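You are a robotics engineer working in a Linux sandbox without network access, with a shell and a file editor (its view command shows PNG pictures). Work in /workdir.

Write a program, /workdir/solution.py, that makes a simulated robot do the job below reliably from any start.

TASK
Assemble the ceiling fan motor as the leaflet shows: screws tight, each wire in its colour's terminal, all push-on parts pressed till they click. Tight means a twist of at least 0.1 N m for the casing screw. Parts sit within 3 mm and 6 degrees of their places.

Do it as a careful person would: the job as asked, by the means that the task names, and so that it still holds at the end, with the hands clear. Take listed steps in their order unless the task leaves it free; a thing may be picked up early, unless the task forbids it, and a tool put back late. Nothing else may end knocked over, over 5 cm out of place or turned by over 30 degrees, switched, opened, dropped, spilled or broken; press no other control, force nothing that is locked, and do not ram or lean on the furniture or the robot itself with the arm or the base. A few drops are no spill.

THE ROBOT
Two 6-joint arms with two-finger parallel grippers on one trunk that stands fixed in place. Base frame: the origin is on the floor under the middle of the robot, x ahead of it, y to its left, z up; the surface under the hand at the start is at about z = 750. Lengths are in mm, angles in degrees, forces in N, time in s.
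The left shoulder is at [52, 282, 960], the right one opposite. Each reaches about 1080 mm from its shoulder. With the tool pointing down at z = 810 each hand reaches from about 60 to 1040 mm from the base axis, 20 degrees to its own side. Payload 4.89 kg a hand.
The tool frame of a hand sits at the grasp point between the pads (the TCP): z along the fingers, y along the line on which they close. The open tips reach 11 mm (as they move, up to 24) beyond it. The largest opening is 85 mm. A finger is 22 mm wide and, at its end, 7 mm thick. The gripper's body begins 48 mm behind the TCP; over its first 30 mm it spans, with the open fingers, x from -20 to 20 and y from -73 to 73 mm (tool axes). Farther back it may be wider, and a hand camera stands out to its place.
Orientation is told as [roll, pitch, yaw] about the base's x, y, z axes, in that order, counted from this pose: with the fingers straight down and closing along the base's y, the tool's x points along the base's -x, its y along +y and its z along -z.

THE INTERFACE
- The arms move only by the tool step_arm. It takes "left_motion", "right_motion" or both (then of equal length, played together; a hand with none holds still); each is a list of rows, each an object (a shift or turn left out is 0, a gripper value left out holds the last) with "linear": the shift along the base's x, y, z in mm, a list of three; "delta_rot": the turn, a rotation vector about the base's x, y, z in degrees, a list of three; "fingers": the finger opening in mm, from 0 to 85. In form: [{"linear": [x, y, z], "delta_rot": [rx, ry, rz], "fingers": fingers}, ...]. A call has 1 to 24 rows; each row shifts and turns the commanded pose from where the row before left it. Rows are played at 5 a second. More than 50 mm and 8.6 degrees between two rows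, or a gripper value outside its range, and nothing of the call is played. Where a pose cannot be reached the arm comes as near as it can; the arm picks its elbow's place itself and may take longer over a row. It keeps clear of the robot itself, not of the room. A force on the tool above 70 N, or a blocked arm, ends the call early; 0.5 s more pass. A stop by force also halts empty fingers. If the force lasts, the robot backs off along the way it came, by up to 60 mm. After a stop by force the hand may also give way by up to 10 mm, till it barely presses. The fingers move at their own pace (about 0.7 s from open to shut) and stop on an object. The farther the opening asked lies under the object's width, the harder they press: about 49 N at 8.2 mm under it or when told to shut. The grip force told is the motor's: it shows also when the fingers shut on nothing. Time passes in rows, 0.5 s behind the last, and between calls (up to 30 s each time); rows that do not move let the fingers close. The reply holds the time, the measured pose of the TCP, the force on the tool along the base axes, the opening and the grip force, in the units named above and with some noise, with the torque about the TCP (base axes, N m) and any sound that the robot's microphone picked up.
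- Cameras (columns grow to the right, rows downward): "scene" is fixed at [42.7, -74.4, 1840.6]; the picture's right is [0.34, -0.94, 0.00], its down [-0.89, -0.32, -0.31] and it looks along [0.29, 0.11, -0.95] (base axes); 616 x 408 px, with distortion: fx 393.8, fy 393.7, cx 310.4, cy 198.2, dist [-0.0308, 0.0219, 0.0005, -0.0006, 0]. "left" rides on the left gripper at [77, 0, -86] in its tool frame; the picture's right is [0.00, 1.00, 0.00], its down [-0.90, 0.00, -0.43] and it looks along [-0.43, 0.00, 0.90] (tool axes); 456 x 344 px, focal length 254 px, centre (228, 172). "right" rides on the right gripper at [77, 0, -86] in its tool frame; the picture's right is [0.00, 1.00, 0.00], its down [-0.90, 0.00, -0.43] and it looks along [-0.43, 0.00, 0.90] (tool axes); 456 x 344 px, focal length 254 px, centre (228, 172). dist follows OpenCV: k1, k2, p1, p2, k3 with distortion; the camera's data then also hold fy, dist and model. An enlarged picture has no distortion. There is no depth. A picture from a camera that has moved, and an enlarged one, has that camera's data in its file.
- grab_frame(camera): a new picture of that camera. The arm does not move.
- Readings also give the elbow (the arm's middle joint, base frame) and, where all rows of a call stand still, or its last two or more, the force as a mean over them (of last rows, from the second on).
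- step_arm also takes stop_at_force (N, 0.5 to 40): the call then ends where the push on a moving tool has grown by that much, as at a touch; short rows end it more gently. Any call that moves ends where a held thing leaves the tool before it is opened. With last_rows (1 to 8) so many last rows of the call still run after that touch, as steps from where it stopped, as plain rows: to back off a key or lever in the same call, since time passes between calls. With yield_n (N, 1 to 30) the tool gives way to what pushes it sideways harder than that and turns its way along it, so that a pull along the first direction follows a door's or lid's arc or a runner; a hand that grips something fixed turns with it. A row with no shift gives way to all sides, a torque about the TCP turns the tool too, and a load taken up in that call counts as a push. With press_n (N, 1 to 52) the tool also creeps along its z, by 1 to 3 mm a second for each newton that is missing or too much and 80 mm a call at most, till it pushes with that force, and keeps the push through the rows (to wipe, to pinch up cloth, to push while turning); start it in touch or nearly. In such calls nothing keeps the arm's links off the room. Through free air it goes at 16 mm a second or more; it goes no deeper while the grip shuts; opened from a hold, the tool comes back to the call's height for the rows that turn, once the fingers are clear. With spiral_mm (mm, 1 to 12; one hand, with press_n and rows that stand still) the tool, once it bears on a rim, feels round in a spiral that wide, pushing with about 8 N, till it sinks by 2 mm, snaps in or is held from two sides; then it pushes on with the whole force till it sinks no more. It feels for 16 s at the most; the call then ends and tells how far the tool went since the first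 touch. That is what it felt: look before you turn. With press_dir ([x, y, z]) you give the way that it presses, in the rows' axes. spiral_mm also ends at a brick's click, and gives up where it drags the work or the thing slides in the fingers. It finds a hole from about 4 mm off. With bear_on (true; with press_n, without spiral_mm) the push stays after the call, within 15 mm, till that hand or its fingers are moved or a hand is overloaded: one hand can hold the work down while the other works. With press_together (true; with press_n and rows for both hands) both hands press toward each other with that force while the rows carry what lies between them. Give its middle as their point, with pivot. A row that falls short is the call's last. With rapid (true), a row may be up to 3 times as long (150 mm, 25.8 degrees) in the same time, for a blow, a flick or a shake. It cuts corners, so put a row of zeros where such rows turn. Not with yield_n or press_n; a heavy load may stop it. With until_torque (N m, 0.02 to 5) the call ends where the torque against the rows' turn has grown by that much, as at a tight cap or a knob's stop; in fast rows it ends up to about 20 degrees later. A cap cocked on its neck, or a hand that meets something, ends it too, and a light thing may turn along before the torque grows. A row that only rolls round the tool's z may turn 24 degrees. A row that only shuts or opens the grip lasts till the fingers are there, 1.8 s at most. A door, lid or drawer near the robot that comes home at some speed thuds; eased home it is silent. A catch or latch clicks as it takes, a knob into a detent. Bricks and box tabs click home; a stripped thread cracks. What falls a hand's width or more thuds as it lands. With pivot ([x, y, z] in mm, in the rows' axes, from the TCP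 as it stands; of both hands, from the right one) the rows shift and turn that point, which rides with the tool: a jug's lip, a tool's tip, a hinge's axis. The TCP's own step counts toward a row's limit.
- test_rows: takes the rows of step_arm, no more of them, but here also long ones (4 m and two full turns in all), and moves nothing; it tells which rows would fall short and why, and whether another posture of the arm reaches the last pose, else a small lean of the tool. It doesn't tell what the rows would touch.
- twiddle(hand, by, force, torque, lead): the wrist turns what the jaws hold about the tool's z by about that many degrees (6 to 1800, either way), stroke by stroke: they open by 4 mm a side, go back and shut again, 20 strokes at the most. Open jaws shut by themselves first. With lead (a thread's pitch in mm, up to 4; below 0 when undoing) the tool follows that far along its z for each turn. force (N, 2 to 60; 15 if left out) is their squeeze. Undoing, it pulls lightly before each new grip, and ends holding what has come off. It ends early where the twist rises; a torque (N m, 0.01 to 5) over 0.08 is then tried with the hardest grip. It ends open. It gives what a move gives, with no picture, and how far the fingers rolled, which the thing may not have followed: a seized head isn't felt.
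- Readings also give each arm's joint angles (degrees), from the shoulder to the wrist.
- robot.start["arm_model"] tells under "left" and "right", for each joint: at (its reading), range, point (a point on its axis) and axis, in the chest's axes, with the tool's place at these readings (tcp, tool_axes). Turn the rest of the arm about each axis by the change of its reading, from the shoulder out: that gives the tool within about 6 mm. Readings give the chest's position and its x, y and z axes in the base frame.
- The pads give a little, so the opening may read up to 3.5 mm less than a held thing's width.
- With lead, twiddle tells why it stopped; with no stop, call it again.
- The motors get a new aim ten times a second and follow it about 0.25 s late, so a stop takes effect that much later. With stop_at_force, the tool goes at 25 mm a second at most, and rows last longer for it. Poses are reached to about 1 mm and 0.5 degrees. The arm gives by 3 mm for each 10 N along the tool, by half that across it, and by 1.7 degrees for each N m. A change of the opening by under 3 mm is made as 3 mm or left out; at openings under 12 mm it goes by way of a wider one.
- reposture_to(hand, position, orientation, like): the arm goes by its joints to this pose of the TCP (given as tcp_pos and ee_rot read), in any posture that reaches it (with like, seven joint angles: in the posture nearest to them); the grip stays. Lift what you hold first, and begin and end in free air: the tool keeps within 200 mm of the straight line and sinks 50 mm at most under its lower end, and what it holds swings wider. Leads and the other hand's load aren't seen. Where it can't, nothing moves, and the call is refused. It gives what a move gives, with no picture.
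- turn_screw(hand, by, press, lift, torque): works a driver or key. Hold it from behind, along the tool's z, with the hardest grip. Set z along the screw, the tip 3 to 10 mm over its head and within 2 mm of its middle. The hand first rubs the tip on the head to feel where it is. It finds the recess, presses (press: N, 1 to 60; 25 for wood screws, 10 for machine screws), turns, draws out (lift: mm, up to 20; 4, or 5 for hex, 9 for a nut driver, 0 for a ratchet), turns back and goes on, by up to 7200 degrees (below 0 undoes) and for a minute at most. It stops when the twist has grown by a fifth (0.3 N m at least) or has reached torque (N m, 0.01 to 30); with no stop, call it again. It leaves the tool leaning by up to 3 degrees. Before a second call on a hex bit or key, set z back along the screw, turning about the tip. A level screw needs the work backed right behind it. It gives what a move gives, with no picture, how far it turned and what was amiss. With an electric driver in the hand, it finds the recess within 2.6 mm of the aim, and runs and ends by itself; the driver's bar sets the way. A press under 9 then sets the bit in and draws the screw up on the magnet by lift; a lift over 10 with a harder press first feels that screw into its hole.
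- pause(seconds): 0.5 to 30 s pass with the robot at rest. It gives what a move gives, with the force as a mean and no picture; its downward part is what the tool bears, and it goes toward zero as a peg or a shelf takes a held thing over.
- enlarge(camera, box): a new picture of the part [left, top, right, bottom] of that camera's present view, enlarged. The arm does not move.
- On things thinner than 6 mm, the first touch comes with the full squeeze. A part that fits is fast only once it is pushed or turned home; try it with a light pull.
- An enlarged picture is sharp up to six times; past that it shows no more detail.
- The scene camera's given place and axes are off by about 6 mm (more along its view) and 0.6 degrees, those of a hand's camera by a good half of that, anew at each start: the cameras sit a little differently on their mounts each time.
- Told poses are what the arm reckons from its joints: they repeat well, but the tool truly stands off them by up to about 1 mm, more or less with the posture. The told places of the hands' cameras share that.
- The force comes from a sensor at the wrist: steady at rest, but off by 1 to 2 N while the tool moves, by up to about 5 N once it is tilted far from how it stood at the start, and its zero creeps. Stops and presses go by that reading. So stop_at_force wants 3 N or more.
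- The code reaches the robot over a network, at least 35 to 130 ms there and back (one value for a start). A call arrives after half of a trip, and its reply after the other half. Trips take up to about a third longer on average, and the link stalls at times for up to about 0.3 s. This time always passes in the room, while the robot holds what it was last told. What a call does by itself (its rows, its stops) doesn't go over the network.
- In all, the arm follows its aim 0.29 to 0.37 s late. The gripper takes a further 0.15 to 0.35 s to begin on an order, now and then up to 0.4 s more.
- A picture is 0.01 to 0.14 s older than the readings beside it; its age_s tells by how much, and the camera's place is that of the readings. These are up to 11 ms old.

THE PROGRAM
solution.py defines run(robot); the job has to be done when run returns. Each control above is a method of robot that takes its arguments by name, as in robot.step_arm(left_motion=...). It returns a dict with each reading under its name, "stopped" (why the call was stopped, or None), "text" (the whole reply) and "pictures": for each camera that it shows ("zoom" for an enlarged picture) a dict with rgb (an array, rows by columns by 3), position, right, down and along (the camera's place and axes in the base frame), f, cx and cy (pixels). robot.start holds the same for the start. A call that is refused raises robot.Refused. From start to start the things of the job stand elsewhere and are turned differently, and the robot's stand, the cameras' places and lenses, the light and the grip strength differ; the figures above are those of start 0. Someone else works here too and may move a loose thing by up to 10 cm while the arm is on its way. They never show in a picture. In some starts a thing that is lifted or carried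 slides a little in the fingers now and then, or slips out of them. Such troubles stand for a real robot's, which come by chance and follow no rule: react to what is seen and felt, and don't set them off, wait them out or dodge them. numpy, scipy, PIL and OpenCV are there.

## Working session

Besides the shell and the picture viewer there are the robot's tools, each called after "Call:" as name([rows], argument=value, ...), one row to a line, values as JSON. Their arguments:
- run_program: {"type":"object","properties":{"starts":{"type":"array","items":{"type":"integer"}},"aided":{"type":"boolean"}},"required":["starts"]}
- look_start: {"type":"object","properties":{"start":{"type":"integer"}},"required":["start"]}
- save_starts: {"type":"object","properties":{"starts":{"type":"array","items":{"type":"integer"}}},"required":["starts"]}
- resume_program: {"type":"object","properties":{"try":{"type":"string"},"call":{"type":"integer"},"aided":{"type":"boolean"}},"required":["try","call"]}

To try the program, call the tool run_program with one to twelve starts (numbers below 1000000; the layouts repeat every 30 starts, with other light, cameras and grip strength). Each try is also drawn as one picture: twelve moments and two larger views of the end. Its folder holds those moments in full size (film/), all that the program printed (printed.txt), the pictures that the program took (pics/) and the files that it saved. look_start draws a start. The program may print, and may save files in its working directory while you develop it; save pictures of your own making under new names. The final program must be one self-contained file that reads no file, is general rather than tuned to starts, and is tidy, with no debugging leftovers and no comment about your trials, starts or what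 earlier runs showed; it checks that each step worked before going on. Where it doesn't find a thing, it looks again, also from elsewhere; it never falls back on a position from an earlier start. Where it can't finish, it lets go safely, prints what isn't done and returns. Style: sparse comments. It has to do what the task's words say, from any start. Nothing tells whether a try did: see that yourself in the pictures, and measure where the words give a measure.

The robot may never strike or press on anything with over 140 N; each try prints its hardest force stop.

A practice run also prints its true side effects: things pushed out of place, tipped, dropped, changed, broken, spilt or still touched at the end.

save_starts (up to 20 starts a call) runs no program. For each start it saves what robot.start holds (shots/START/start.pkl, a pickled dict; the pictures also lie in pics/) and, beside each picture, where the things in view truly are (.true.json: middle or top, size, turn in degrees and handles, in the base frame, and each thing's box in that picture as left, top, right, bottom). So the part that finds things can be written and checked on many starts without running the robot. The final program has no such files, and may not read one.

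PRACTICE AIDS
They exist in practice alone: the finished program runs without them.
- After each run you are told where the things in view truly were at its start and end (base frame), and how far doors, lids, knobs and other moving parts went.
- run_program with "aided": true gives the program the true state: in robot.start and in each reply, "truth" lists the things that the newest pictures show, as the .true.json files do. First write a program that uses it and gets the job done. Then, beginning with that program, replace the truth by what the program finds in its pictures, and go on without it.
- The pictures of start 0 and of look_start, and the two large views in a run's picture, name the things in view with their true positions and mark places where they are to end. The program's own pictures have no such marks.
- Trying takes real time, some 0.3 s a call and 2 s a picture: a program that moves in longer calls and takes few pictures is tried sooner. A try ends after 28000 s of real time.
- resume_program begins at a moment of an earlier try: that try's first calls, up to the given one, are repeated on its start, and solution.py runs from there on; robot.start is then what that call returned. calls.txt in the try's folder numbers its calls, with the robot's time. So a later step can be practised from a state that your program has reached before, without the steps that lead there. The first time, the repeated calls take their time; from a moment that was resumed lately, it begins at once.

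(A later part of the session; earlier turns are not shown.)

```bash
cd /workdir && cat dev/work.py
```

```text
# The rounds of a search: how the views are shifted, and how likely a thing must be to rule out its place for others.
SEARCHES = (((0, 0), 0.65), ((40, 50), np.inf), ((-30, -50), np.inf))


class Worker:
    """Finds, fetches and carries the things on the bench."""

    def __init__(self, robot):
        self.link = Link(robot)
        self.left, self.right = self.arms = Arm(self.link, "left"), Arm(self.link, "right")
        self.bench = self.casing = None
        self.leads = {part: [] for part in PARTS}
        self.found_at, self.failed_grips, self.searches = {}, [], 0

    def other(self, arm):
        return self.right if arm is self.left else self.left

    def settle_in(self):
        self.park(self.right)
        seat = calibrate(self.left, find_casing(self.left))
        views = self.views_over(self.left, seat)
        self.park(self.left)
        self.right.offset = self.right.offset + seat - calibrate(self.right, seat)
        views += self.views_over(self.right, seat)
        close = []
        for slant in (12, 30):
            self.right.move(viewpoint(seat, 290, slant=slant), rest=2)
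            close.append(self.right.close_up(seat, 235))
        self.casing, score = identify(LOWER_CASING, close, seat, seat[2] - SEAT_HEIGHT, 5)
        note("casing", self.casing, score, seat, self.right.offset)
        if score < 0.3:
            raise Trouble("the lower casing is not seen clearly")
        self.bench = Bench(self.casing)
        self.take_stock(PARTS, views)

    def aloft(self, arm):
        """The way up over all on the bench, out from the robot and back to the arm's own side."""
        reach = arm.pose.at - arm.base
        x, y, _ = arm.base + reach * min(1, 760 / flat(reach))
        x, z = max(x, 420), max(arm.pose.at[2], 1040)
        return [arm.pose.shifted(np.clip(930 - arm.pose.at[2], 0, 130) * UP), Pose([x, y, z], arm.pose.axes),
                Pose([x, arm.sign * max(arm.sign * y, 0), z], arm.pose.axes)]

    def park(self, arm, tucked=False):
        """Tucked in, the arm leaves room beside its shoulder for the other hand."""
        wide = Pose([430, 360 * arm.sign, 1440], tool())
        rest = Pose([270, 130 * arm.sign, 1480], tool()) if tucked else wide
        other = self.other(arm)
        for _ in range(3):
            if np.linalg.norm(arm.pose.at - rest.at) < 25:
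                return
            if not tucked and other.cramped_at(other.pose.at):
                self.travel(other, Pose([380, 0.6 * other.pose.at[1], other.pose.at[2]], other.pose.axes))
            self.go(arm, *([*self.aloft(arm), wide] if arm.pose.at[2] < 1400 else []), rest)

    def go(self, arm, *goals, **options):
        if not arm.move(*goals, **options):
            arm.move(rest=3)
            self.check_load(arm)
            raise Trouble(f"the {arm.side} arm was stopped on its way")

    def overview(self, arm, point):
        self.go(arm, *self.aloft(arm), viewpoint(point, 380, lean=-14, slant=14), fingers=85, rest=1)
        return [arm.picture()] + [arm.enlarged(vec(column, 114), 92) for column in (114, 342)]

    def views_over(self, arm, centre, shift=(0, 0)):
        return [view for x in (135, -5, -145)
                for view in self.overview(arm, centre + [x + shift[0], 220 * arm.sign + shift[1], -SEAT_HEIGHT])]

    def take_stock(self, parts, views, claim=0.0, fixtures=NEST + DRAWINGS):
        """Notes where the parts may be, leaving out the fixtures and things at least as likely as claim."""
        for part in parts:
            sharp = [view for view in views if part.extent > 45 or view.f > 300]
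            taken = self.bench.cylinders(fixtures=fixtures, likely=claim)
            places = spot(part, sharp, self.bench.board, taken)
            note("spot", part.name, [(self.bench.board.local(p.at)[:2].round(), round(s, 2)) for p, s in places[:5 if part is SCREW else 2]])
            things = [Thing(part, *place) for place in places[:6 if part is SCREW else 3]]
            self.leads[part] = sorted(things + self.leads[part], key=lambda thing: -thing.likely)
            self.bench.things += [thing for thing in things[:3 if part is SCREW else 1] if thing.likely > 0.3]

    def scan_motor(self, part):
        """Notes where the part may have fallen onto the motor."""
        arm = next(self.stances(self.casing.at))[0]
        self.go(arm, *self.aloft(arm), viewpoint(self.casing.at, 340, slant=12), fingers=85, rest=1)
        view, grain = arm.close_up(self.casing.at, 230 + part.extent), max(0.9, part.extent / 30)
        hits = [search(part, Pose(self.bench.board.point(0, 0, perch + height), turn_y(tilt)), view, 100, grain,
                       turns=part.turns(tilt, grain)) for perch in (10, 33, 56) for tilt, height in postures(part)]
        note("motor", [(p.at.round(), round(s, 2)) for p, s in hits], views=[view])
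        self.leads[part].append(Thing(part, *max(hits, key=lambda hit: hit[1])))

    def skin(self, arm, opening):
        return np.vstack([gripper_skin(opening)] + ([arm.load.skin()] if arm.load else []))

    def travel(self, arm, goal, fingers=None, margin=15.0, rest=0):
        """Goes to the goal, or as low over it as is safe, keeping clear of all that stands on the way."""
        skin = np.vstack([self.skin(arm, opening) for opening in {arm.opening, fingers or arm.opening}])
        for _ in range(2):
            path = [arm.pose, *stages(arm.pose, goal, 30)]
            heights = [pose.at[2] + self.bench.rise(placed(skin, pose), margin, 46 * (0 < i < len(path) - 1))
                       for i, pose in enumerate(path)]
            heights = np.minimum(np.maximum.accumulate(heights), np.maximum.accumulate(heights[::-1])[::-1])
            lifted = [Pose([*pose.at[:2], max(heights[max(i - 1, 0):i + 2])], pose.axes) for i, pose in enumerate(path)]
            if fingers is not None and lifted[0].at[2] > arm.pose.at[2] + 1:
                self.go(arm, lifted[0])
            end = Pose([*goal.at[:2], heights[-1]], goal.axes)
            self.go(arm, *lifted, end, fingers=fingers, rest=rest)
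            if np.linalg.norm(arm.pose.at - end.at) < 4:
                return
        raise Trouble(f"the {arm.side} arm fell short")

    def check_load(self, arm):
        if arm.load and not arm.gripping:
            thing, arm.load = Thing(arm.load.part, arm.carried), None
            thing.pose.at[2] += self.bench.board.at[2] + min(thing.part.radius, 15) - thing.middle[2]
            self.doubt(thing)
            raise Trouble(f"the {thing.part.name} slipped out")

    def doubt(self, thing):
        """Makes this the first place to look for the thing."""
        self.forget(thing)
        self.bench.things.append(thing)
        self.leads[thing.part].insert(0, thing)

    def forget(self, thing):
        self.bench.things = [other for other in self.bench.things if other is not thing]

    def can_do(self, arm, *hands, fingers=None):
        """Whether the arm gets to these poses from above, and up and away again."""
        away = Pose(self.casing.at + 200 * UP, tool())
        return (all(self.bench.clears_wall(arm, hand) for hand in hands)
                and arm.reaches([hands[0].shifted(30 * UP), *hands, hands[-1].shifted(70 * UP), away], fingers))

    def arm_near(self, point):
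        return self.left if self.bench.board.local(point)[1] > 0 else self.right

    def stances(self, point, first=None, leans=(0, *LEANS)):
        """The free arms that may work at the point, each with a lean of its tool and the other arm out of its way."""
        first = first or self.arm_near(point)
        for lean in leans:
            for arm in (first, self.other(first)):
                distance = flat(point - arm.base)
                if not arm.load and (distance < 320 if lean < 0 else distance > 235):
                    self.park(self.other(arm), tucked=arm.cramped_at(point))
                    yield arm, lean

    def two_views(self, point, size, yaws, first=None, aslant=False):
        """An arm that can work at the point, and two close views of it."""
        angles = ((-40, 25), (40, 25)) if aslant else ((0, 3), (0, 25)) if size < 100 else ((0, 12), (0, 30))
        for arm, lean in self.stances(point, first):
            for yaw in yaws:
                goals = [viewpoint(point, max(175, 1.25 * size), yaw + swing, lean, slant) for swing, slant in angles]
                goals = [goal.shifted(self.bench.rise(placed(gripper_skin(85), goal), 15, 0) * UP) for goal in goals]
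                if self.can_do(arm, *goals, *([] if lean else [Pose(point + 25 * UP, tool(yaw))]), fingers=85):
                    views = []
                    for goal in goals:
                        self.travel(arm, goal, fingers=85, rest=2)
                        views.append(arm.close_up(point, size))
                    return arm, views
        return None, []

    def inspect(self, thing, leeway):
        """Looks closely at where the thing is thought to be; returns the arm that saw it there."""
        part, size = thing.part, 2.1 * thing.part.extent + 28
        leaning = part.weight > 0 and thing.pose.tilt > 15
        yaws = wrap(leaning * bearing(-thing.pose.axis) + vec(0, 45, -45, 90, -90, 135, -135, 165, -165))
        arm, views = self.two_views(thing.middle, size, np.clip(yaws, -165, 165))
        if not arm:
            return None
        where = thing.pose.at, self.bench.ground(thing.middle), 12 + 0.1 * size
        pose, score = identify(part, views, *where, self.bench.slopes(thing))
        note("inspect", part.name, arm.side, pose, score, views=views, part=part)
        if score < max(part.sure, 0.56) and (thing.likely > 0.5 or part.weight):
            pose, score = max((pose, score), identify_fallen(part, views, *where), key=lambda fit: fit[1])
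            note("inspect", part.name, arm.side, pose, score, views=views, part=part)
        if part.weight and not leaning and pose.tilt > 15 and score > 0.25:  # it is seen better from the side that it faces
            thing.pose = pose
            return self.inspect(thing, leeway)
        fitted = part is SCREW and pose.tilt < 8 and abs(flat(pose.at - self.casing.at) - BOLT_CIRCLE) < 3
        if fitted or score < part.sure - leeway + 0.1 * (not self.bench.supports(Thing(part, pose))):
            return None
        thing.pose = pose
        return arm

    def find(self, part):
        for attempt in range(len(SEARCHES) + 1):
            expected = bool(self.leads[part]) and self.leads[part][0] in self.bench.things
            while self.leads[part]:
                thing = self.leads[part].pop(0)
                try:
                    arm = self.inspect(thing, 0.04 if attempt else 0)
                finally:
                    self.forget(thing)
                if arm:
                    self.bench.things = [other for other in self.bench.things
                                         if flat(other.middle - thing.middle) > (22 if other.part is part else 7)] + [thing]
                    return arm, thing
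                if expected:
                    expected = False
                    near = self.bench.board.point(*np.clip(self.bench.board.local(thing.middle)[:2], (-150, -270), (70, 270)), 0)
                    self.take_stock([part], self.overview(next(self.stances(near, leans=(0,)))[0], near), SEARCHES[0][1])
            if attempt < len(SEARCHES):
                self.search_bench(part)
        raise Stuck(f"the {part.name} is not to be found")

    def search_bench(self, part):
        shift, claim = SEARCHES[self.searches % len(SEARCHES)]
        views = []
        for arm in self.arms:
            self.park(self.other(arm))
            views += self.views_over(arm, self.casing.at, shift)
        self.searches += 1
        self.take_stock([part], views, claim, NEST + DRAWINGS if self.searches % len(SEARCHES) else NEST)
        if any(shift):
            self.scan_motor(part)

    def choose(self, thing, looker):
        options = grasps(thing, self.bench, self.failed_grips)
        for awkward in (False, True):
            kind = [grasp for grasp in options if (grasp.cost >= AWKWARD) == awkward]
            for arm, lean in self.stances(thing.middle, looker, sorted({grasp.lean for grasp in kind}, key=abs)):
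                tried = []
                for grasp in kind:
                    yaw = swing_and_yaw(grasp.hand.axes)[1]
                    if grasp.lean == lean and all(abs(yaw - other) > 10 for other in tried):
                        if self.can_do(arm, grasp.hand, fingers=grasp.opening):
                            return arm, grasp
                        tried.append(yaw)
        raise Trouble(f"there is no way to grip the {thing.part.name}")

    @staticmethod
    def close_on(arm, part, width, exact=True):
        """Shuts the fingers; tells whether they hold something that wide or, if it need not be exact, narrower.
        A screw that lies askew turns between them, so on that they shut bit by bit, lest they climb onto it."""
        level, slack = arm.pose.at[2], 2.5 + 0.08 * width
        for opening in np.arange(width - 4, -2, -4) if part is SCREW and not exact else [width - part.squeeze]:
            arm.grip(max(0, opening))
            arm.move(rest=1)
            if arm.opening > opening + 2.5 or arm.pose.at[2] > level + 1:
                break
        arm.held_width = arm.opening
        return arm.gripping and (-slack if exact else -width) < arm.opening + 0.5 - width < slack

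    def grasp(self, arm, thing, grasp):
        name, hand = thing.part.name, grasp.hand
        note("pick", name, arm.side, hand, grasp.width, grasp.opening, grasp.cost)
        clear = 8 + max(top[2] for top, _ in outline(thing.part, thing.pose)) - hand.point(0, 0, 24.4)[2]
        hover = hand.shifted(-clear * hand.axis)
        self.travel(arm, hover, fingers=grasp.opening, margin=8)
        met = arm.pose.at[2] > hover.at[2] + 3 and arm.touch(hover, pace=5)
        if not met:
            arm.settle(hover)
        if met or arm.touch(hand.shifted(5 * grasp.grounded * hand.axis), force=4):
            if (hand.at - arm.pose.at) @ hand.axis > 2:
                arm.shift(-clear * hand.axis)
                raise Trouble(f"a finger met something beside the {name}")
            arm.ease_off(1 + tip_reach(grasp.width) - tip_reach(grasp.opening))
        if not self.close_on(arm, thing.part, grasp.width, exact=grasp.final):
            arm.grip(grasp.opening)
            arm.move(hover)
            raise Trouble(f"the fingers missed the {name}")

    def way_out(self, thing):
        """The shift that draws a thing on the board out from under the motor's rim."""
        if not thing.part.waist or thing.middle[2] > self.casing.at[2] - 3:
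            return np.zeros(3)
        outward = heading(bearing(thing.middle - self.casing.at))
        covered = UPPER_CASING.radius + 2 - ((thing.skin() - self.casing.at) @ outward).min()
        return covered * outward + UP if covered > 0 else np.zeros(3)

    def pick(self, arm, thing, grasp):
        try:
            self.grasp(arm, thing, grasp)
            self.forget(thing)
            self.searches = 0
            low, arm.load = arm.pose.shifted(self.way_out(thing)), Thing(thing.part, arm.pose.inverse() @ thing.pose)
            if not arm.move(low, low.shifted(25 * UP), pace=6):
                arm.move(rest=3)
            self.check_load(arm)
            snagged = np.linalg.norm(arm.reading("force") + thing.part.weight * UP) > 8
            if snagged or (grasp.final and arm.opening < arm.held_width - 3):
                arm.touch(low)
                self.doubt(self.release(arm))
                raise Trouble(f"the {thing.part.name} does not come away freely")
        except Trouble:
            self.failed_grips.append(grasp)
            raise

    def nudge(self, arm, thing, grasp):
        way = grasp.hand.axes[:, 1] * np.sign(grasp.hand.local(thing.middle)[1])
        note("nudge", thing.part.name, arm.side, grasp.hand, way, grasp.cost)
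        self.failed_grips.append(grasp)
        self.travel(arm, grasp.hand, fingers=0, margin=8, rest=3)
        if not arm.touch(grasp.hand, 4):
            arm.touch(grasp.hand.shifted(NUDGE * way), 6)
            thing.pose = thing.pose.shifted(0.7 * (arm.pose.at - grasp.hand.at))
        arm.move(arm.pose.shifted(-3 * way), arm.pose.shifted(40 * UP - 3 * way), pace=10)
        self.doubt(thing)

    def fetch(self, part):
        """Returns the arm that now holds the part."""
        for _ in range(3):
            looker, thing = self.find(part)
            self.found_at.setdefault(part, thing.pose)
            try:
                arm, grasp = self.choose(thing, self.arm_near(self.found_at[part].at) if part is DRIVER else looker)
                (self.pick if grasp.width else self.nudge)(arm, thing, grasp)
            except Trouble:
                if thing in self.bench.things:
                    self.doubt(thing)
                raise
            if grasp.final:
                self.bench.littered = [place for place in self.bench.littered if flat(place - thing.middle) > 25]
                return arm
            if arm.load:
                self.lay_down(arm, grasp.lean)
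        raise Trouble(f"the {part.name} offers no good grip")

    def hold(self, part):
        return next((arm for arm in self.arms if arm.load), None) or self.fetch(part)

    def hold_upright(self, part):
        """Returns the arm that holds the part by its top end."""
        arm = self.hold(part)
        return arm if arm.holds_by_top else self.hand_over(arm)

    def release(self, arm):
        thing = Thing(arm.load.part, arm.carried)
        arm.load = None
        opening = min(85, max(12.5, arm.opening + 8))
        for _ in range(2):
            if arm.opening < opening - 2:
                arm.grip(opening)
        self.bench.things.append(thing)
        return thing

    def set_down(self, arm, hand):
        self.park(self.other(arm))
        self.travel(arm, hand)
        if arm.touch(hand.shifted(-12 * UP)):
            arm.shift(0.6 * UP)
        self.check_load(arm)
        thing = self.release(arm)
        self.doubt(thing)
        arm.shift((12 + thing.part.depth) * UP, pace=10)

    def landing(self, arm, place, axes):
        """The tool pose with these axes that has the held thing down on the place."""
        hand = Pose(place - axes @ arm.load.middle, axes)
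        return hand.shifted((place[2] - placed(self.skin(arm, arm.opening), hand)[:, 2].min()) * UP)

    def lay_down(self, arm, lean=0):
        """Puts the held thing on a bare place; if it lies, then across the board, ready for a hand-over."""
        part = arm.load.part
        place = self.bench.free_spot(-1 if part is DRIVER else arm.sign, part.extent + 45)
        level = Pose(place, tool() @ arm.load.pose.axes)
        hand = self.landing(arm, place, tool(wrap(90 - bearing(level.axis), 180) if level.tilt > 20 and not lean else 0, lean))
        if lean == FORWARD and arm.carried.tilt > 150:
            tipped = [self.landing(arm, place, tool(yaw * arm.sign, BACKWARD)) for yaw in (60, 45, 75, 30, 90, 0, -30, -60)]
            tipped.sort(key=lambda hand: -min(15, self.bench.room(placed(gripper_skin(arm.opening + 8), hand))))
            hand = next((hand for hand in tipped if self.can_do(arm, hand)), hand)
        self.bench.littered.append(place)
        self.set_down(arm, hand)

    def put_back(self, arm):
        """Lays the held thing down as it was found, or else on a bare place."""
        arm = self.hand_back(arm) if arm.holds_by_top else arm
        hand = self.found_at[arm.load.part] @ arm.load.pose.inverse()
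        if self.can_do(arm, hand):
            self.set_down(arm, hand)
        else:
            self.lay_down(arm)

    def look_in_hand(self, arm):
        """Corrects the held thing's pose in the tool from the hand's camera."""
        self.check_load(arm)
        part = arm.load.part
        view = arm.close_up(arm.pose.point(*arm.load.middle), 2.1 * part.extent + 15).rebase(arm.pose)
        pose, share = gripped_pose(arm.load, view, arm.opening)
        note("in hand", part.name, arm.load.pose, pose, share, views=[view], part=part)
        if share < 0.66:  # it may have sunk by its weight, and swung about the pads' middle
            ways = np.append(np.abs(arm.pose.axes[2]), [0, 1, 0])
            wider = [gripped_pose(arm.load, view, arm.opening, 1 + doubt * ways) for doubt in (2, 5)]
            pose, share = max((pose, share + 0.13), *wider, key=lambda fit: fit[1])
            note("wider", pose, share)
        if share < 0.48:
            raise Trouble(f"the {part.name} sits badly in the fingers")
        arm.load.pose = pose

    def present(self, arm, slope):
        """Holds the thing out over a bare place, its top end sloping up toward the other arm (or, with -1, this one)."""
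        part, held = arm.load.part, arm.load.pose
        side = -slope * arm.sign
        place = self.bench.free_spot(-1 if part is not SCREW else arm.sign) + 140 * UP
        axes = turn([45 * side, 0, 0]) @ tool(-90 * side * np.sign(held.axis[0])) if slope > 0 else tool()
        axes = turn_onto(axes @ held.axis, [0, side, 1]) @ axes
        if self.other(arm).pose.at[2] < 1400:
            self.park(self.other(arm))
        self.travel(arm, Pose(place - axes @ held.point(0, 0, part.top), axes), rest=1)
        self.park(self.other(arm))
        self.look_in_hand(arm)
        return Thing(part, arm.carried)

    def take_from(self, giver, hand, width, depth):
        """The other hand comes in along its axis to this pose and takes the held thing; returns that arm."""
        taker, part = self.other(giver), giver.load.part
        note("handover", giver.carried, hand)
        near = hand.shifted(-(depth + 15) * hand.axis)
        self.go(taker, near.shifted(-135 * hand.axis), near, fingers=width + 12)
        taker.settle(near)
        for deeper in np.outer((0, 2), hand.axis):  # fingers that come short ride up over a screw's head
            taker.touch(hand.shifted(deeper))
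            if np.linalg.norm(taker.pose.at - hand.at - deeper) < 2.5 and self.close_on(taker, part, width):
                break
            taker.grip(width + 12)
        else:
            taker.shift(-(depth + 40) * hand.axis, pace=15)
            self.park(taker)
            raise Miss(f"the {part.name} did not change hands")
        taker.load = Thing(part, taker.pose.inverse() @ giver.carried.shifted(deeper))
        giver.load = None
        giver.grip(max(14, giver.opening + 12))
        giver.shift(-75 * giver.pose.axis, pace=15)
        self.park(giver)
        self.check_load(taker)
        return taker

    def hand_over(self, giver):
        """The other hand takes a thing that is held across by its top end; returns that arm."""
        thing = self.present(giver, 1)
        return self.take_from(giver, top_grip(thing, turn_onto(UP, thing.pose.axis) @ tool()), thing.part.width, thing.part.depth)

    def hand_back(self, giver):
        """The other hand takes a thing that is held by its top end across, as it first lay; returns that arm."""
        thing = self.present(giver, -1)
        lying = Thing(thing.part, self.found_at[thing.part])
        grasp = min(waist_grasps(lying, self.bench), key=lambda grasp: abs(swing_and_yaw(grasp.hand.axes)[1]))
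        return self.take_from(giver, thing.pose @ lying.pose.inverse() @ grasp.hand, grasp.width + 2, 2 * thing.part.radius)
```

Call:
run_program(starts=[271,274,277,280,283,286,289,292], aided=true)

```text
start 271: the program ran to its end; ended at 3027 s after 1699 calls; force stops 8, the hardest at 132 N; side effects: none; picture: runs/061_start271/film.png
truly, at the start (base frame, mm): fan rotor middle [474.0, -205.0, 773.0], turned -90.0 degrees; wound stator middle [304.0, -195.0, 828.0], turned -70.0 degrees; brass spacer middle [220.0, 134.0, 770.0], turned -170.0 degrees; upper fan casing middle [470.0, 376.0, 784.0], turned -179.0 degrees; stop collar middle [264.0, 160.0, 775.0], turned -90.0 degrees; red-sealed bearing middle [264.0, 355.0, 775.0], turned -90.0 degrees; blue-sealed bearing middle [264.0, 285.0, 775.0], turned -90.0 degrees; nylon terminal holder middle [253.0, -22.0, 771.0], turned -29.0 degrees; running capacitor middle [212.0, -329.0, 775.0], turned 17.0 degrees; red wire tail middle [424.0, -320.0, 798.0], turned -90.0 degrees; blue wire tail middle [334.0, -320.0, 798.0], turned -90.0 degrees; black wire tail middle [379.0, -320.0, 798.0], turned -90.0 degrees; rubber shaft cap middle [549.0, -68.0, 770.0], turned 74.0 degrees; red screwdriver middle [379.0, -395.0, 777.0], turned -180.0 degrees; lower fan casing middle [414.0, 10.0, 777.0], turned -90.0 degrees; fan leaflet middle [730.0, 35.0, 883.0], turned -101.0 degrees
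truly, at the end (base frame, mm): wound stator middle [415.0, 10.0, 829.0], turned -70.0 degrees; upper fan casing middle [415.0, 10.0, 811.0], turned 150.0 degrees; stop collar middle [415.0, 10.0, 842.0], turned -84.0 degrees; blue-sealed bearing middle [415.0, 10.0, 831.0], turned -91.0 degrees; casing screw middle [290.0, 238.0, 766.0], turned 137.0 degrees; casing screw middle [501.0, 10.0, 796.0], turned -109.0 degrees; nylon terminal holder middle [415.0, 17.0, 856.0], turned -90.0 degrees; running capacitor middle [414.0, 43.0, 873.0], turned 50.0 degrees; red wire tail middle [399.0, -21.0, 887.0], turned -73.0 degrees; blue wire tail middle [415.0, -20.0, 887.0], turned -161.0 degrees; black wire tail middle [431.0, -20.0, 887.0], turned -102.0 degrees; rubber shaft cap middle [415.0, 10.0, 886.0], turned -167.0 degrees
FAILED 8 screw Stuck('the right arm was stopped on its way')
FAILED 9 screw Stuck('a finger met something beside the screw')

start 274: the program ran to its end; ended at 2424 s after 1364 calls; force stops 0; side effects: none; picture: runs/061_start274/film.png
truly, at the start (base frame, mm): fan rotor middle [574.0, -155.0, 773.0], turned -90.0 degrees; wound stator middle [404.0, -145.0, 828.0], turned -70.0 degrees; brass spacer middle [336.0, 275.0, 770.0], turned -177.0 degrees; upper fan casing middle [545.0, 441.0, 784.0], turned 20.0 degrees; stop collar middle [364.0, 210.0, 775.0], turned -90.0 degrees; red-sealed bearing middle [364.0, 405.0, 775.0], turned -90.0 degrees; blue-sealed bearing middle [364.0, 335.0, 775.0], turned -90.0 degrees; casing screw middle [526.0, 231.0, 766.0], turned 44.0 degrees; casing screw middle [324.0, 369.0, 766.0], turned 76.0 degrees; casing screw middle [326.0, 98.0, 766.0], turned -169.0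 degrees; nylon terminal holder middle [353.0, -8.0, 771.0], turned -78.0 degrees; running capacitor middle [347.0, -330.0, 775.0], turned -153.0 degrees; red wire tail middle [524.0, -270.0, 798.0], turned -90.0 degrees; blue wire tail middle [434.0, -270.0, 798.0], turned -90.0 degrees; black wire tail middle [479.0, -270.0, 798.0], turned -90.0 degrees; rubber shaft cap middle [616.0, -323.0, 770.0], turned -128.0 degrees
truly, at the end (base frame, mm): wound stator middle [513.0, 86.0, 829.0], turned -34.0 degrees; upper fan casing middle [513.0, 86.0, 811.0], turned 30.0 degrees; stop collar middle [513.0, 86.0, 842.0], turned -143.0 degrees; blue-sealed bearing middle [513.0, 86.0, 831.0], turned -90.0 degrees; casing screw middle [469.0, 11.0, 796.0], turned 43.0 degrees; casing screw middle [469.0, 161.0, 796.0], turned 173.0 degrees; casing screw middle [600.0, 85.0, 796.0], turned -103.0 degrees; nylon terminal holder middle [513.0, 93.0, 856.0], turned -89.0 degrees; running capacitor middle [512.0, 119.0, 874.0], turned -168.0 degrees; red wire tail middle [498.0, 55.0, 887.0], turned -44.0 degrees; blue wire tail middle [514.0, 55.0, 887.0], turned -44.0 degrees; black wire tail middle [530.0, 55.0, 887.0], turned -105.0 degrees; rubber shaft cap middle [513.0, 86.0, 886.0], turned -31.0 degrees

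start 277: the program ran to its end; ended at 2606 s after 1481 calls; force stops 0; side effects: none; picture: runs/061_start277/film.png
truly, at the start (base frame, mm): fan rotor middle [524.0, -155.0, 773.0], turned -90.0 degrees; wound stator middle [289.0, -178.0, 824.0], turned -6.0 degrees; brass spacer middle [308.0, 449.0, 770.0], turned -19.0 degrees; upper fan casing middle [495.0, 429.0, 784.0], turned -21.0 degrees; stop collar middle [314.0, 210.0, 775.0], turned -90.0 degrees; red-sealed bearing middle [314.0, 405.0, 775.0], turned -90.0 degrees; blue-sealed bearing middle [314.0, 335.0, 775.0], turned -90.0 degrees; casing screw middle [251.0, 342.0, 754.0], turned -114.0 degrees; casing screw middle [277.0, 316.0, 766.0], turned 96.0 degrees; casing screw middle [330.0, 241.0, 766.0], turned -65.0 degrees; nylon terminal holder middle [276.0, -6.0, 771.0], turned 127.0 degrees; running capacitor middle [286.0, -318.0, 776.0], turned 120.0 degrees; red wire tail middle [474.0, -270.0, 798.0], turned -90.0 degrees; blue wire tail middle [384.0, -270.0, 798.0], turned -90.0 degrees; black wire tail middle [429.0, -270.0, 798.0], turned -90.0 degrees; rubber shaft cap middle [567.0, -323.0, 770.0], turned -33.0 degrees
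truly, at the end (base frame, mm): wound stator middle [465.0, 60.0, 829.0], turned 78.0 degrees; upper fan casing middle [465.0, 60.0, 811.0], turned 33.0 degrees; stop collar middle [465.0, 60.0, 841.0], turned -59.0 degrees; blue-sealed bearing middle [465.0, 60.0, 831.0], turned -89.0 degrees; casing screw middle [552.0, 61.0, 796.0], turned 103.0 degrees; casing screw middle [422.0, -16.0, 796.0], turned 126.0 degrees; casing screw middle [420.0, 135.0, 796.0], turned 2.0 degrees; nylon terminal holder middle [465.0, 67.0, 856.0], turned -90.0 degrees; running capacitor middle [465.0, 93.0, 873.0], turned 99.0 degrees; red wire tail middle [449.0, 30.0, 887.0], turned -135.0 degrees; blue wire tail middle [465.0, 30.0, 887.0], turned -109.0 degrees; black wire tail middle [481.0, 30.0, 887.0], turned -163.0 degrees; rubber shaft cap middle [465.0, 60.0, 886.0], turned 77.0 degrees

start 280: the program ran to its end; ended at 2363 s after 1373 calls; force stops 0; side effects: none; picture: runs/061_start280/film.png
truly, at the start (base frame, mm): fan rotor middle [474.0, -255.0, 773.0], turned -90.0 degrees; wound stator middle [304.0, -245.0, 828.0], turned -70.0 degrees; brass spacer middle [278.0, 377.0, 770.0], turned 5.0 degrees; upper fan casing middle [441.0, 293.0, 784.0], turned -159.0 degrees; stop collar middle [264.0, 110.0, 775.0], turned -90.0 degrees; red-sealed bearing middle [264.0, 305.0, 775.0], turned -90.0 degrees; blue-sealed bearing middle [264.0, 235.0, 775.0], turned -90.0 degrees; casing screw middle [216.0, 120.0, 766.0], turned 8.0 degrees; casing screw middle [361.0, 114.0, 766.0], turned 124.0 degrees; nylon terminal holder middle [253.0, -108.0, 771.0], turned -78.0 degrees; running capacitor middle [232.0, -390.0, 775.0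], turned -56.0 degrees; red wire tail middle [424.0, -370.0, 798.0], turned -90.0 degrees; blue wire tail middle [334.0, -370.0, 798.0], turned -90.0 degrees; black wire tail middle [379.0, -370.0, 798.0], turned -90.0 degrees; rubber shaft cap middle [552.0, -403.0, 770.0], turned 46.0 degrees; fan leaflet middle [723.0, -46.0, 883.0], turned -98.0 degrees
truly, at the end (base frame, mm): wound stator middle [414.0, -40.0, 829.0], turned 104.0 degrees; upper fan casing middle [414.0, -40.0, 811.0], turned 150.0 degrees; stop collar middle [414.0, -40.0, 841.0], turned -59.0 degrees; blue-sealed bearing middle [414.0, -40.0, 831.0], turned -60.0 degrees; casing screw middle [370.0, -115.0, 796.0], turned 122.0 degrees; casing screw middle [501.0, -40.0, 796.0], turned -117.0 degrees; casing screw middle [371.0, 36.0, 796.0], turned -158.0 degrees; nylon terminal holder middle [414.0, -33.0, 856.0], turned -92.0 degrees; running capacitor middle [415.0, -6.0, 872.0], turned 10.0 degrees; red wire tail middle [398.0, -70.0, 887.0], turned -91.0 degrees; blue wire tail middle [414.0, -70.0, 887.0], turned 71.0 degrees; black wire tail middle [430.0, -71.0, 887.0], turned -77.0 degrees; rubber shaft cap middle [414.0, -40.0, 886.0], turned 145.0 degrees

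start 283: the program ran to its end; ended at 1721 s after 1014 calls; force stops 0; side effects: none; picture: runs/061_start283/film.png
truly, at the start (base frame, mm): fan rotor middle [574.0, -105.0, 773.0], turned -90.0 degrees; wound stator middle [404.0, -95.0, 828.0], turned -70.0 degrees; brass spacer middle [296.0, 137.0, 763.0], turned -101.0 degrees; upper fan casing middle [561.0, 474.0, 784.0], turned 74.0 degrees; stop collar middle [364.0, 260.0, 775.0], turned -90.0 degrees; red-sealed bearing middle [364.0, 455.0, 775.0], turned -90.0 degrees; blue-sealed bearing middle [364.0, 385.0, 775.0], turned -90.0 degrees; casing screw middle [478.0, 314.0, 766.0], turned -123.0 degrees; casing screw middle [294.0, 380.0, 754.0], turned 152.0 degrees; casing screw middle [534.0, 231.0, 766.0], turned 23.0 degrees; nylon terminal holder middle [353.0, 42.0, 771.0], turned -78.0 degrees; running capacitor middle [340.0, -206.0, 775.0], turned -68.0 degrees; red wire tail middle [524.0, -220.0, 798.0], turned -90.0 degrees; blue wire tail middle [434.0, -220.0, 798.0], turned -90.0 degrees; black wire tail middle [479.0, -220.0, 798.0], turned -90.0 degrees; rubber shaft cap middle [645.0, -228.0, 770.0], turned 57.0 degrees
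truly, at the end (base frame, mm): wound stator middle [514.0, 111.0, 829.0], turned -38.0 degrees; upper fan casing middle [514.0, 111.0, 811.0], turned 30.0 degrees; stop collar middle [514.0, 111.0, 841.0], turned 104.0 degrees; blue-sealed bearing middle [514.0, 111.0, 831.0], turned -90.0 degrees; casing screw middle [601.0, 111.0, 796.0], turned -94.0 degrees; casing screw middle [470.0, 36.0, 796.0], turned 145.0 degrees; casing screw middle [471.0, 187.0, 796.0], turned -76.0 degrees; nylon terminal holder middle [366.0, 74.0, 776.0], turned -82.0 degrees; running capacitor middle [340.0, -206.0, 775.0], turned -68.0 degrees; red wire tail middle [524.0, -220.0, 798.0], turned -90.0 degrees; blue wire tail middle [434.0, -220.0, 798.0], turned -90.0 degrees; black wire tail middle [479.0, -220.0, 798.0], turned -90.0 degrees; rubber shaft cap middle [645.0, -228.0, 770.0], turned 57.0 degrees
FAILED 14 terminal holder Stuck('the terminal holder is not to be found')

start 286: the program ran to its end; ended at 4187 s after 2161 calls; force stops 0; side effects: fan spacer on the floor; fan screw on the floor; picture: runs/061_start286/film.png
truly, at the start (base frame, mm): fan rotor middle [624.0, -205.0, 773.0], turned -90.0 degrees; wound stator middle [454.0, -195.0, 828.0], turned -70.0 degrees; brass spacer middle [347.0, 139.0, 758.0], turned 168.0 degrees; upper fan casing middle [602.0, 356.0, 784.0], turned -94.0 degrees; stop collar middle [414.0, 160.0, 775.0], turned -90.0 degrees; red-sealed bearing middle [414.0, 355.0, 775.0], turned -90.0 degrees; blue-sealed bearing middle [414.0, 285.0, 775.0], turned -90.0 degrees; casing screw middle [349.0, -3.0, 754.0], turned 32.0 degrees; casing screw middle [349.0, -209.0, 754.0], turned 100.0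 degrees; casing screw middle [342.0, -116.0, 754.0], turned 164.0 degrees; nylon terminal holder middle [403.0, -58.0, 771.0], turned -78.0 degrees; running capacitor middle [381.0, -372.0, 775.0], turned 161.0 degrees; red wire tail middle [574.0, -320.0, 798.0], turned -90.0 degrees; blue wire tail middle [484.0, -320.0, 798.0], turned -90.0 degrees; black wire tail middle [529.0, -320.0, 798.0], turned -90.0 degrees; rubber shaft cap middle [689.0, -90.0, 770.0], turned 117.0 degrees
truly, at the end (base frame, mm): wound stator middle [568.0, 35.0, 829.0], turned -43.0 degrees; brass spacer middle [416.0, 626.0, 8.0], turned -97.0 degrees; upper fan casing middle [568.0, 35.0, 811.0], turned -89.0 degrees; stop collar middle [568.0, 35.0, 841.0], turned -75.0 degrees; blue-sealed bearing middle [568.0, 35.0, 831.0], turned -59.0 degrees; casing screw middle [524.0, 110.0, 796.0], turned -78.0 degrees; casing screw middle [655.0, 35.0, 796.0], turned 114.0 degrees; nylon terminal holder middle [568.0, 41.0, 856.0], turned -91.0 degrees; running capacitor middle [569.0, 68.0, 873.0], turned -71.0 degrees; red wire tail middle [552.0, 4.0, 887.0], turned 75.0 degrees; blue wire tail middle [568.0, 4.0, 887.0], turned -166.0 degrees; black wire tail middle [584.0, 3.0, 886.0], turned -90.0 degrees; rubber shaft cap middle [659.0, -23.0, 770.0], turned 146.0 degrees
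FAILED 4 spacer Stuck('the spacer is not to be found')
FAILED 9 screw Stuck('the screw is not to be found')
FAILED 20 rubber cap Stuck('the rubber cap is not to be found')

start 289: the program ran to its end; ended at 2632 s after 1454 calls; force stops 1, the hardest at 70 N; side effects: none; picture: runs/061_start289/film.png
truly, at the start (base frame, mm): fan rotor middle [581.0, -180.0, 773.0], turned -179.0 degrees; wound stator middle [404.0, -195.0, 828.0], turned -70.0 degrees; brass spacer middle [316.0, 219.0, 770.0], turned -65.0 degrees; upper fan casing middle [539.0, 285.0, 784.0], turned -65.0 degrees; stop collar middle [364.0, 160.0, 775.0], turned -90.0 degrees; red-sealed bearing middle [364.0, 355.0, 775.0], turned -90.0 degrees; blue-sealed bearing middle [364.0, 285.0, 775.0], turned -90.0 degrees; casing screw middle [315.0, 328.0, 764.0], turned -89.0 degrees; casing screw middle [348.0, 198.0, 766.0], turned 176.0 degrees; nylon terminal holder middle [304.0, -39.0, 770.0], turned -95.0 degrees; running capacitor middle [343.0, -333.0, 775.0], turned -130.0 degrees; red wire tail middle [524.0, -320.0, 798.0], turned -90.0 degrees; blue wire tail middle [434.0, -320.0, 798.0], turned -90.0 degrees; black wire tail middle [479.0, -320.0, 798.0], turned -90.0 degrees; rubber shaft cap middle [666.0, -334.0, 770.0], turned -92.0 degrees; red screwdriver middle [479.0, -395.0, 777.0], turned -180.0 degrees
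truly, at the end (base frame, mm): wound stator middle [514.0, 10.0, 829.0], turned -70.0 degrees; upper fan casing middle [515.0, 10.0, 811.0], turned -90.0 degrees; stop collar middle [515.0, 10.0, 842.0], turned -43.0 degrees; blue-sealed bearing middle [515.0, 10.0, 831.0], turned -87.0 degrees; casing screw middle [471.0, -65.0, 796.0], turned -156.0 degrees; casing screw middle [471.0, 85.0, 796.0], turned -170.0 degrees; casing screw middle [602.0, 10.0, 796.0], turned 145.0 degrees; nylon terminal holder middle [514.0, 17.0, 856.0], turned -90.0 degrees; running capacitor middle [514.0, 43.0, 873.0], turned 46.0 degrees; red wire tail middle [498.0, -20.0, 887.0], turned 163.0 degrees; blue wire tail middle [514.0, -20.0, 887.0], turned -89.0 degrees; black wire tail middle [530.0, -20.0, 887.0], turned 165.0 degrees; rubber shaft cap middle [514.0, 10.0, 886.0], turned 10.0 degrees

start 292: the program ran to its end; ended at 3928 s after 2069 calls; force stops 0; side effects: none; picture: runs/061_start292/film.png
truly, at the start (base frame, mm): fan rotor middle [574.0, -155.0, 773.0], turned -90.0 degrees; wound stator middle [404.0, -145.0, 828.0], turned -70.0 degrees; brass spacer middle [364.0, 270.0, 770.0], turned -90.0 degrees; upper fan casing middle [539.0, 335.0, 784.0], turned -65.0 degrees; stop collar middle [364.0, 210.0, 775.0], turned -90.0 degrees; red-sealed bearing middle [364.0, 405.0, 775.0], turned -90.0 degrees; blue-sealed bearing middle [364.0, 335.0, 775.0], turned -90.0 degrees; casing screw middle [318.0, 232.0, 766.0], turned -7.0 degrees; casing screw middle [394.0, 160.0, 766.0], turned 158.0 degrees; casing screw middle [303.0, 99.0, 760.0], turned -156.0 degrees; nylon terminal holder middle [299.0, 27.0, 768.0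], turned 78.0 degrees; running capacitor middle [333.0, -329.0, 775.0], turned -108.0 degrees; red wire tail middle [524.0, -270.0, 798.0], turned -90.0 degrees; blue wire tail middle [434.0, -270.0, 798.0], turned -90.0 degrees; black wire tail middle [479.0, -270.0, 798.0], turned -90.0 degrees; rubber shaft cap middle [663.0, -313.0, 770.0], turned 128.0 degrees
truly, at the end (base frame, mm): wound stator middle [516.0, 61.0, 829.0], turned -60.0 degrees; upper fan casing middle [515.0, 61.0, 811.0], turned -92.0 degrees; stop collar middle [387.0, 166.0, 774.0], turned -157.0 degrees; blue-sealed bearing middle [515.0, 61.0, 831.0], turned -92.0 degrees; casing screw middle [471.0, -13.0, 796.0], turned 132.0 degrees; casing screw middle [472.0, 137.0, 796.0], turned -108.0 degrees; casing screw middle [602.0, 61.0, 796.0], turned -29.0 degrees; nylon terminal holder middle [515.0, 68.0, 846.0], turned -86.0 degrees; running capacitor middle [513.0, 95.0, 863.0], turned 121.0 degrees; red wire tail middle [502.0, 30.0, 877.0], turned -96.0 degrees; blue wire tail middle [602.0, -150.0, 766.0], turned -89.0 degrees; black wire tail middle [494.0, -164.0, 766.0], turned -5.0 degrees; rubber shaft cap middle [516.0, 61.0, 886.0], turned -130.0 degrees
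FAILED 13 stop collar Stuck('the stop collar is not to be found')
FAILED 18 blue wire Stuck('the blue wire does not click home')
FAILED 19 black wire Stuck('the black wire is not to be found')
```

```bash
cd /workdir && cat dev/ll.sh; grep -n "STEP\|FAILED\|TROUBLE\|DROP" runs/061_start271/log.txt | cut -c1-170 | sed -n 1,90p
```

```text
#!/bin/bash
# ll.sh RUN_START first last [width]: log slice
d=$(printf "/workdir/runs/%03d_start%s" ${1%_*} ${1#*_})
awk -v a=$2 -v b=$3 '{n=$1; sub("#","",n); if (n ~ /^[0-9]+$/) cur=n+0; if (cur>=a && cur<=b) print}' $d/log.txt | grep -v CHECKPOINT | cut -c1-${4:-170}
1:#0 t0 STEP 0 finding the parts
45:#62 t68 STEP 1 red bearing
62:#81 t124 DROP red bearing 5
67:#85 t130 TROUBLE Trouble('the red bearing slipped out')
124:#142 t220 STEP 2 rotor
142:#162 t243 DROP rotor 3
147:#166 t249 TROUBLE Trouble('the rotor slipped out')
173:#194 t288 TROUBLE Trouble('the fingers missed the rotor')
206:#227 t332 STEP 3 stator
223:#246 t357 DROP stator 4
229:#251 t365 TROUBLE Trouble('the stator slipped out')
271:#292 t478 STEP 4 spacer
288:#311 t508 DROP spacer 8
293:#315 t515 TROUBLE Trouble('the spacer slipped out')
334:#357 t596 STEP 5 upper casing
357:#384 t640 DROP upper casing 6
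362:#388 t648 TROUBLE Trouble('the upper casing slipped out')
403:#429 t737 STEP 6 blue bearing
431:#458 t771 DROP blue bearing 3
436:#462 t777 TROUBLE Trouble('the blue bearing slipped out')
495:#520 t871 STEP 7 screw
569:#584 t1000 STEP 8 screw
601:#616 t1042 DROP screw 7
606:#620 t1049 TROUBLE Trouble('the screw slipped out')
649:#655 t1162 TROUBLE Trouble('a finger met something beside the screw')
667:#673 t1193 TROUBLE Trouble('a finger met something beside the screw')
686:#692 t1224 TROUBLE Trouble('a finger met something beside the screw')
705:#711 t1256 TROUBLE Trouble('a finger met something beside the screw')
723:#729 t1284 TROUBLE Trouble('a finger met something beside the screw')
751:#756 t1329 TROUBLE Trouble('a finger met something beside the screw')
766:#771 t1354 TROUBLE Trouble('the right arm was stopped on its way')
781:#786 t1378 TROUBLE Trouble('the right arm was stopped on its way')
782:#786 t1378 FAILED Stuck('the right arm was stopped on its way')
798:#789 t1383 STEP 9 screw
816:#806 t1412 TROUBLE Trouble('a finger met something beside the screw')
835:#824 t1440 TROUBLE Trouble('a finger met something beside the screw')
850:#838 t1464 TROUBLE Trouble('the right arm was stopped on its way')
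875:#863 t1496 TROUBLE Trouble('a finger met something beside the screw')
894:#881 t1524 TROUBLE Trouble('a finger met something beside the screw')
912:#898 t1550 TROUBLE Trouble('a finger met something beside the screw')
930:#915 t1576 TROUBLE Trouble('a finger met something beside the screw')
956:#939 t1616 TROUBLE Trouble('the right arm was stopped on its way')
973:#955 t1638 TROUBLE Trouble('a finger met something beside the screw')
974:#955 t1638 FAILED Stuck('a finger met something beside the screw')
990:#958 t1644 STEP 10 driver
1001:#969 t1664 STEP 11 putting the screwdriver back
1003:#971 t1665 DROP screwdriver 7
1009:#976 t1673 TROUBLE Trouble('the screwdriver slipped out')
1031:#1000 t1710 STEP 12 finding how the motor stands
1058:#1023 t1738 STEP 13 stop collar
1075:#1042 t1767 DROP stop collar 3
1080:#1046 t1774 TROUBLE Trouble('the stop collar slipped out')
1116:#1082 t1831 STEP 14 terminal holder
1136:#1104 t1868 DROP terminal holder 4
1141:#1108 t1874 TROUBLE Trouble('the terminal holder slipped out')
1174:#1138 t1925 STEP 15 turning the holder
1180:#1144 t1933 STEP 16 capacitor
1207:#1172 t1973 DROP capacitor 5
1212:#1176 t1980 TROUBLE Trouble('the capacitor slipped out')
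1259:#1220 t2065 STEP 17 red wire
1280:#1243 t2105 DROP red wire 8
1286:#1248 t2113 TROUBLE Trouble('the red wire slipped out')
1329:#1287 t2182 STEP 18 blue wire
1349:#1309 t2220 DROP blue wire 9
1355:#1314 t2228 TROUBLE Trouble('the blue wire slipped out')
1388:#1345 t2278 TROUBLE Miss('the blue wire did not change hands')
1409:#1364 t2320 TROUBLE Miss('the blue wire did not change hands')
1430:#1383 t2362 TROUBLE Miss('the blue wire did not change hands')
1485:#1437 t2462 STEP 19 black wire
1555:#1526 t2710 DROP black wire 9
1561:#1531 t2718 TROUBLE Trouble('the black wire slipped out')
1603:#1570 t2789 STEP 20 rubber cap
1623:#1592 t2822 DROP rubber cap 4
1628:#1596 t2828 TROUBLE Trouble('the rubber cap slipped out')
1710:#1675 t2986 STEP 21 turning the holder
```

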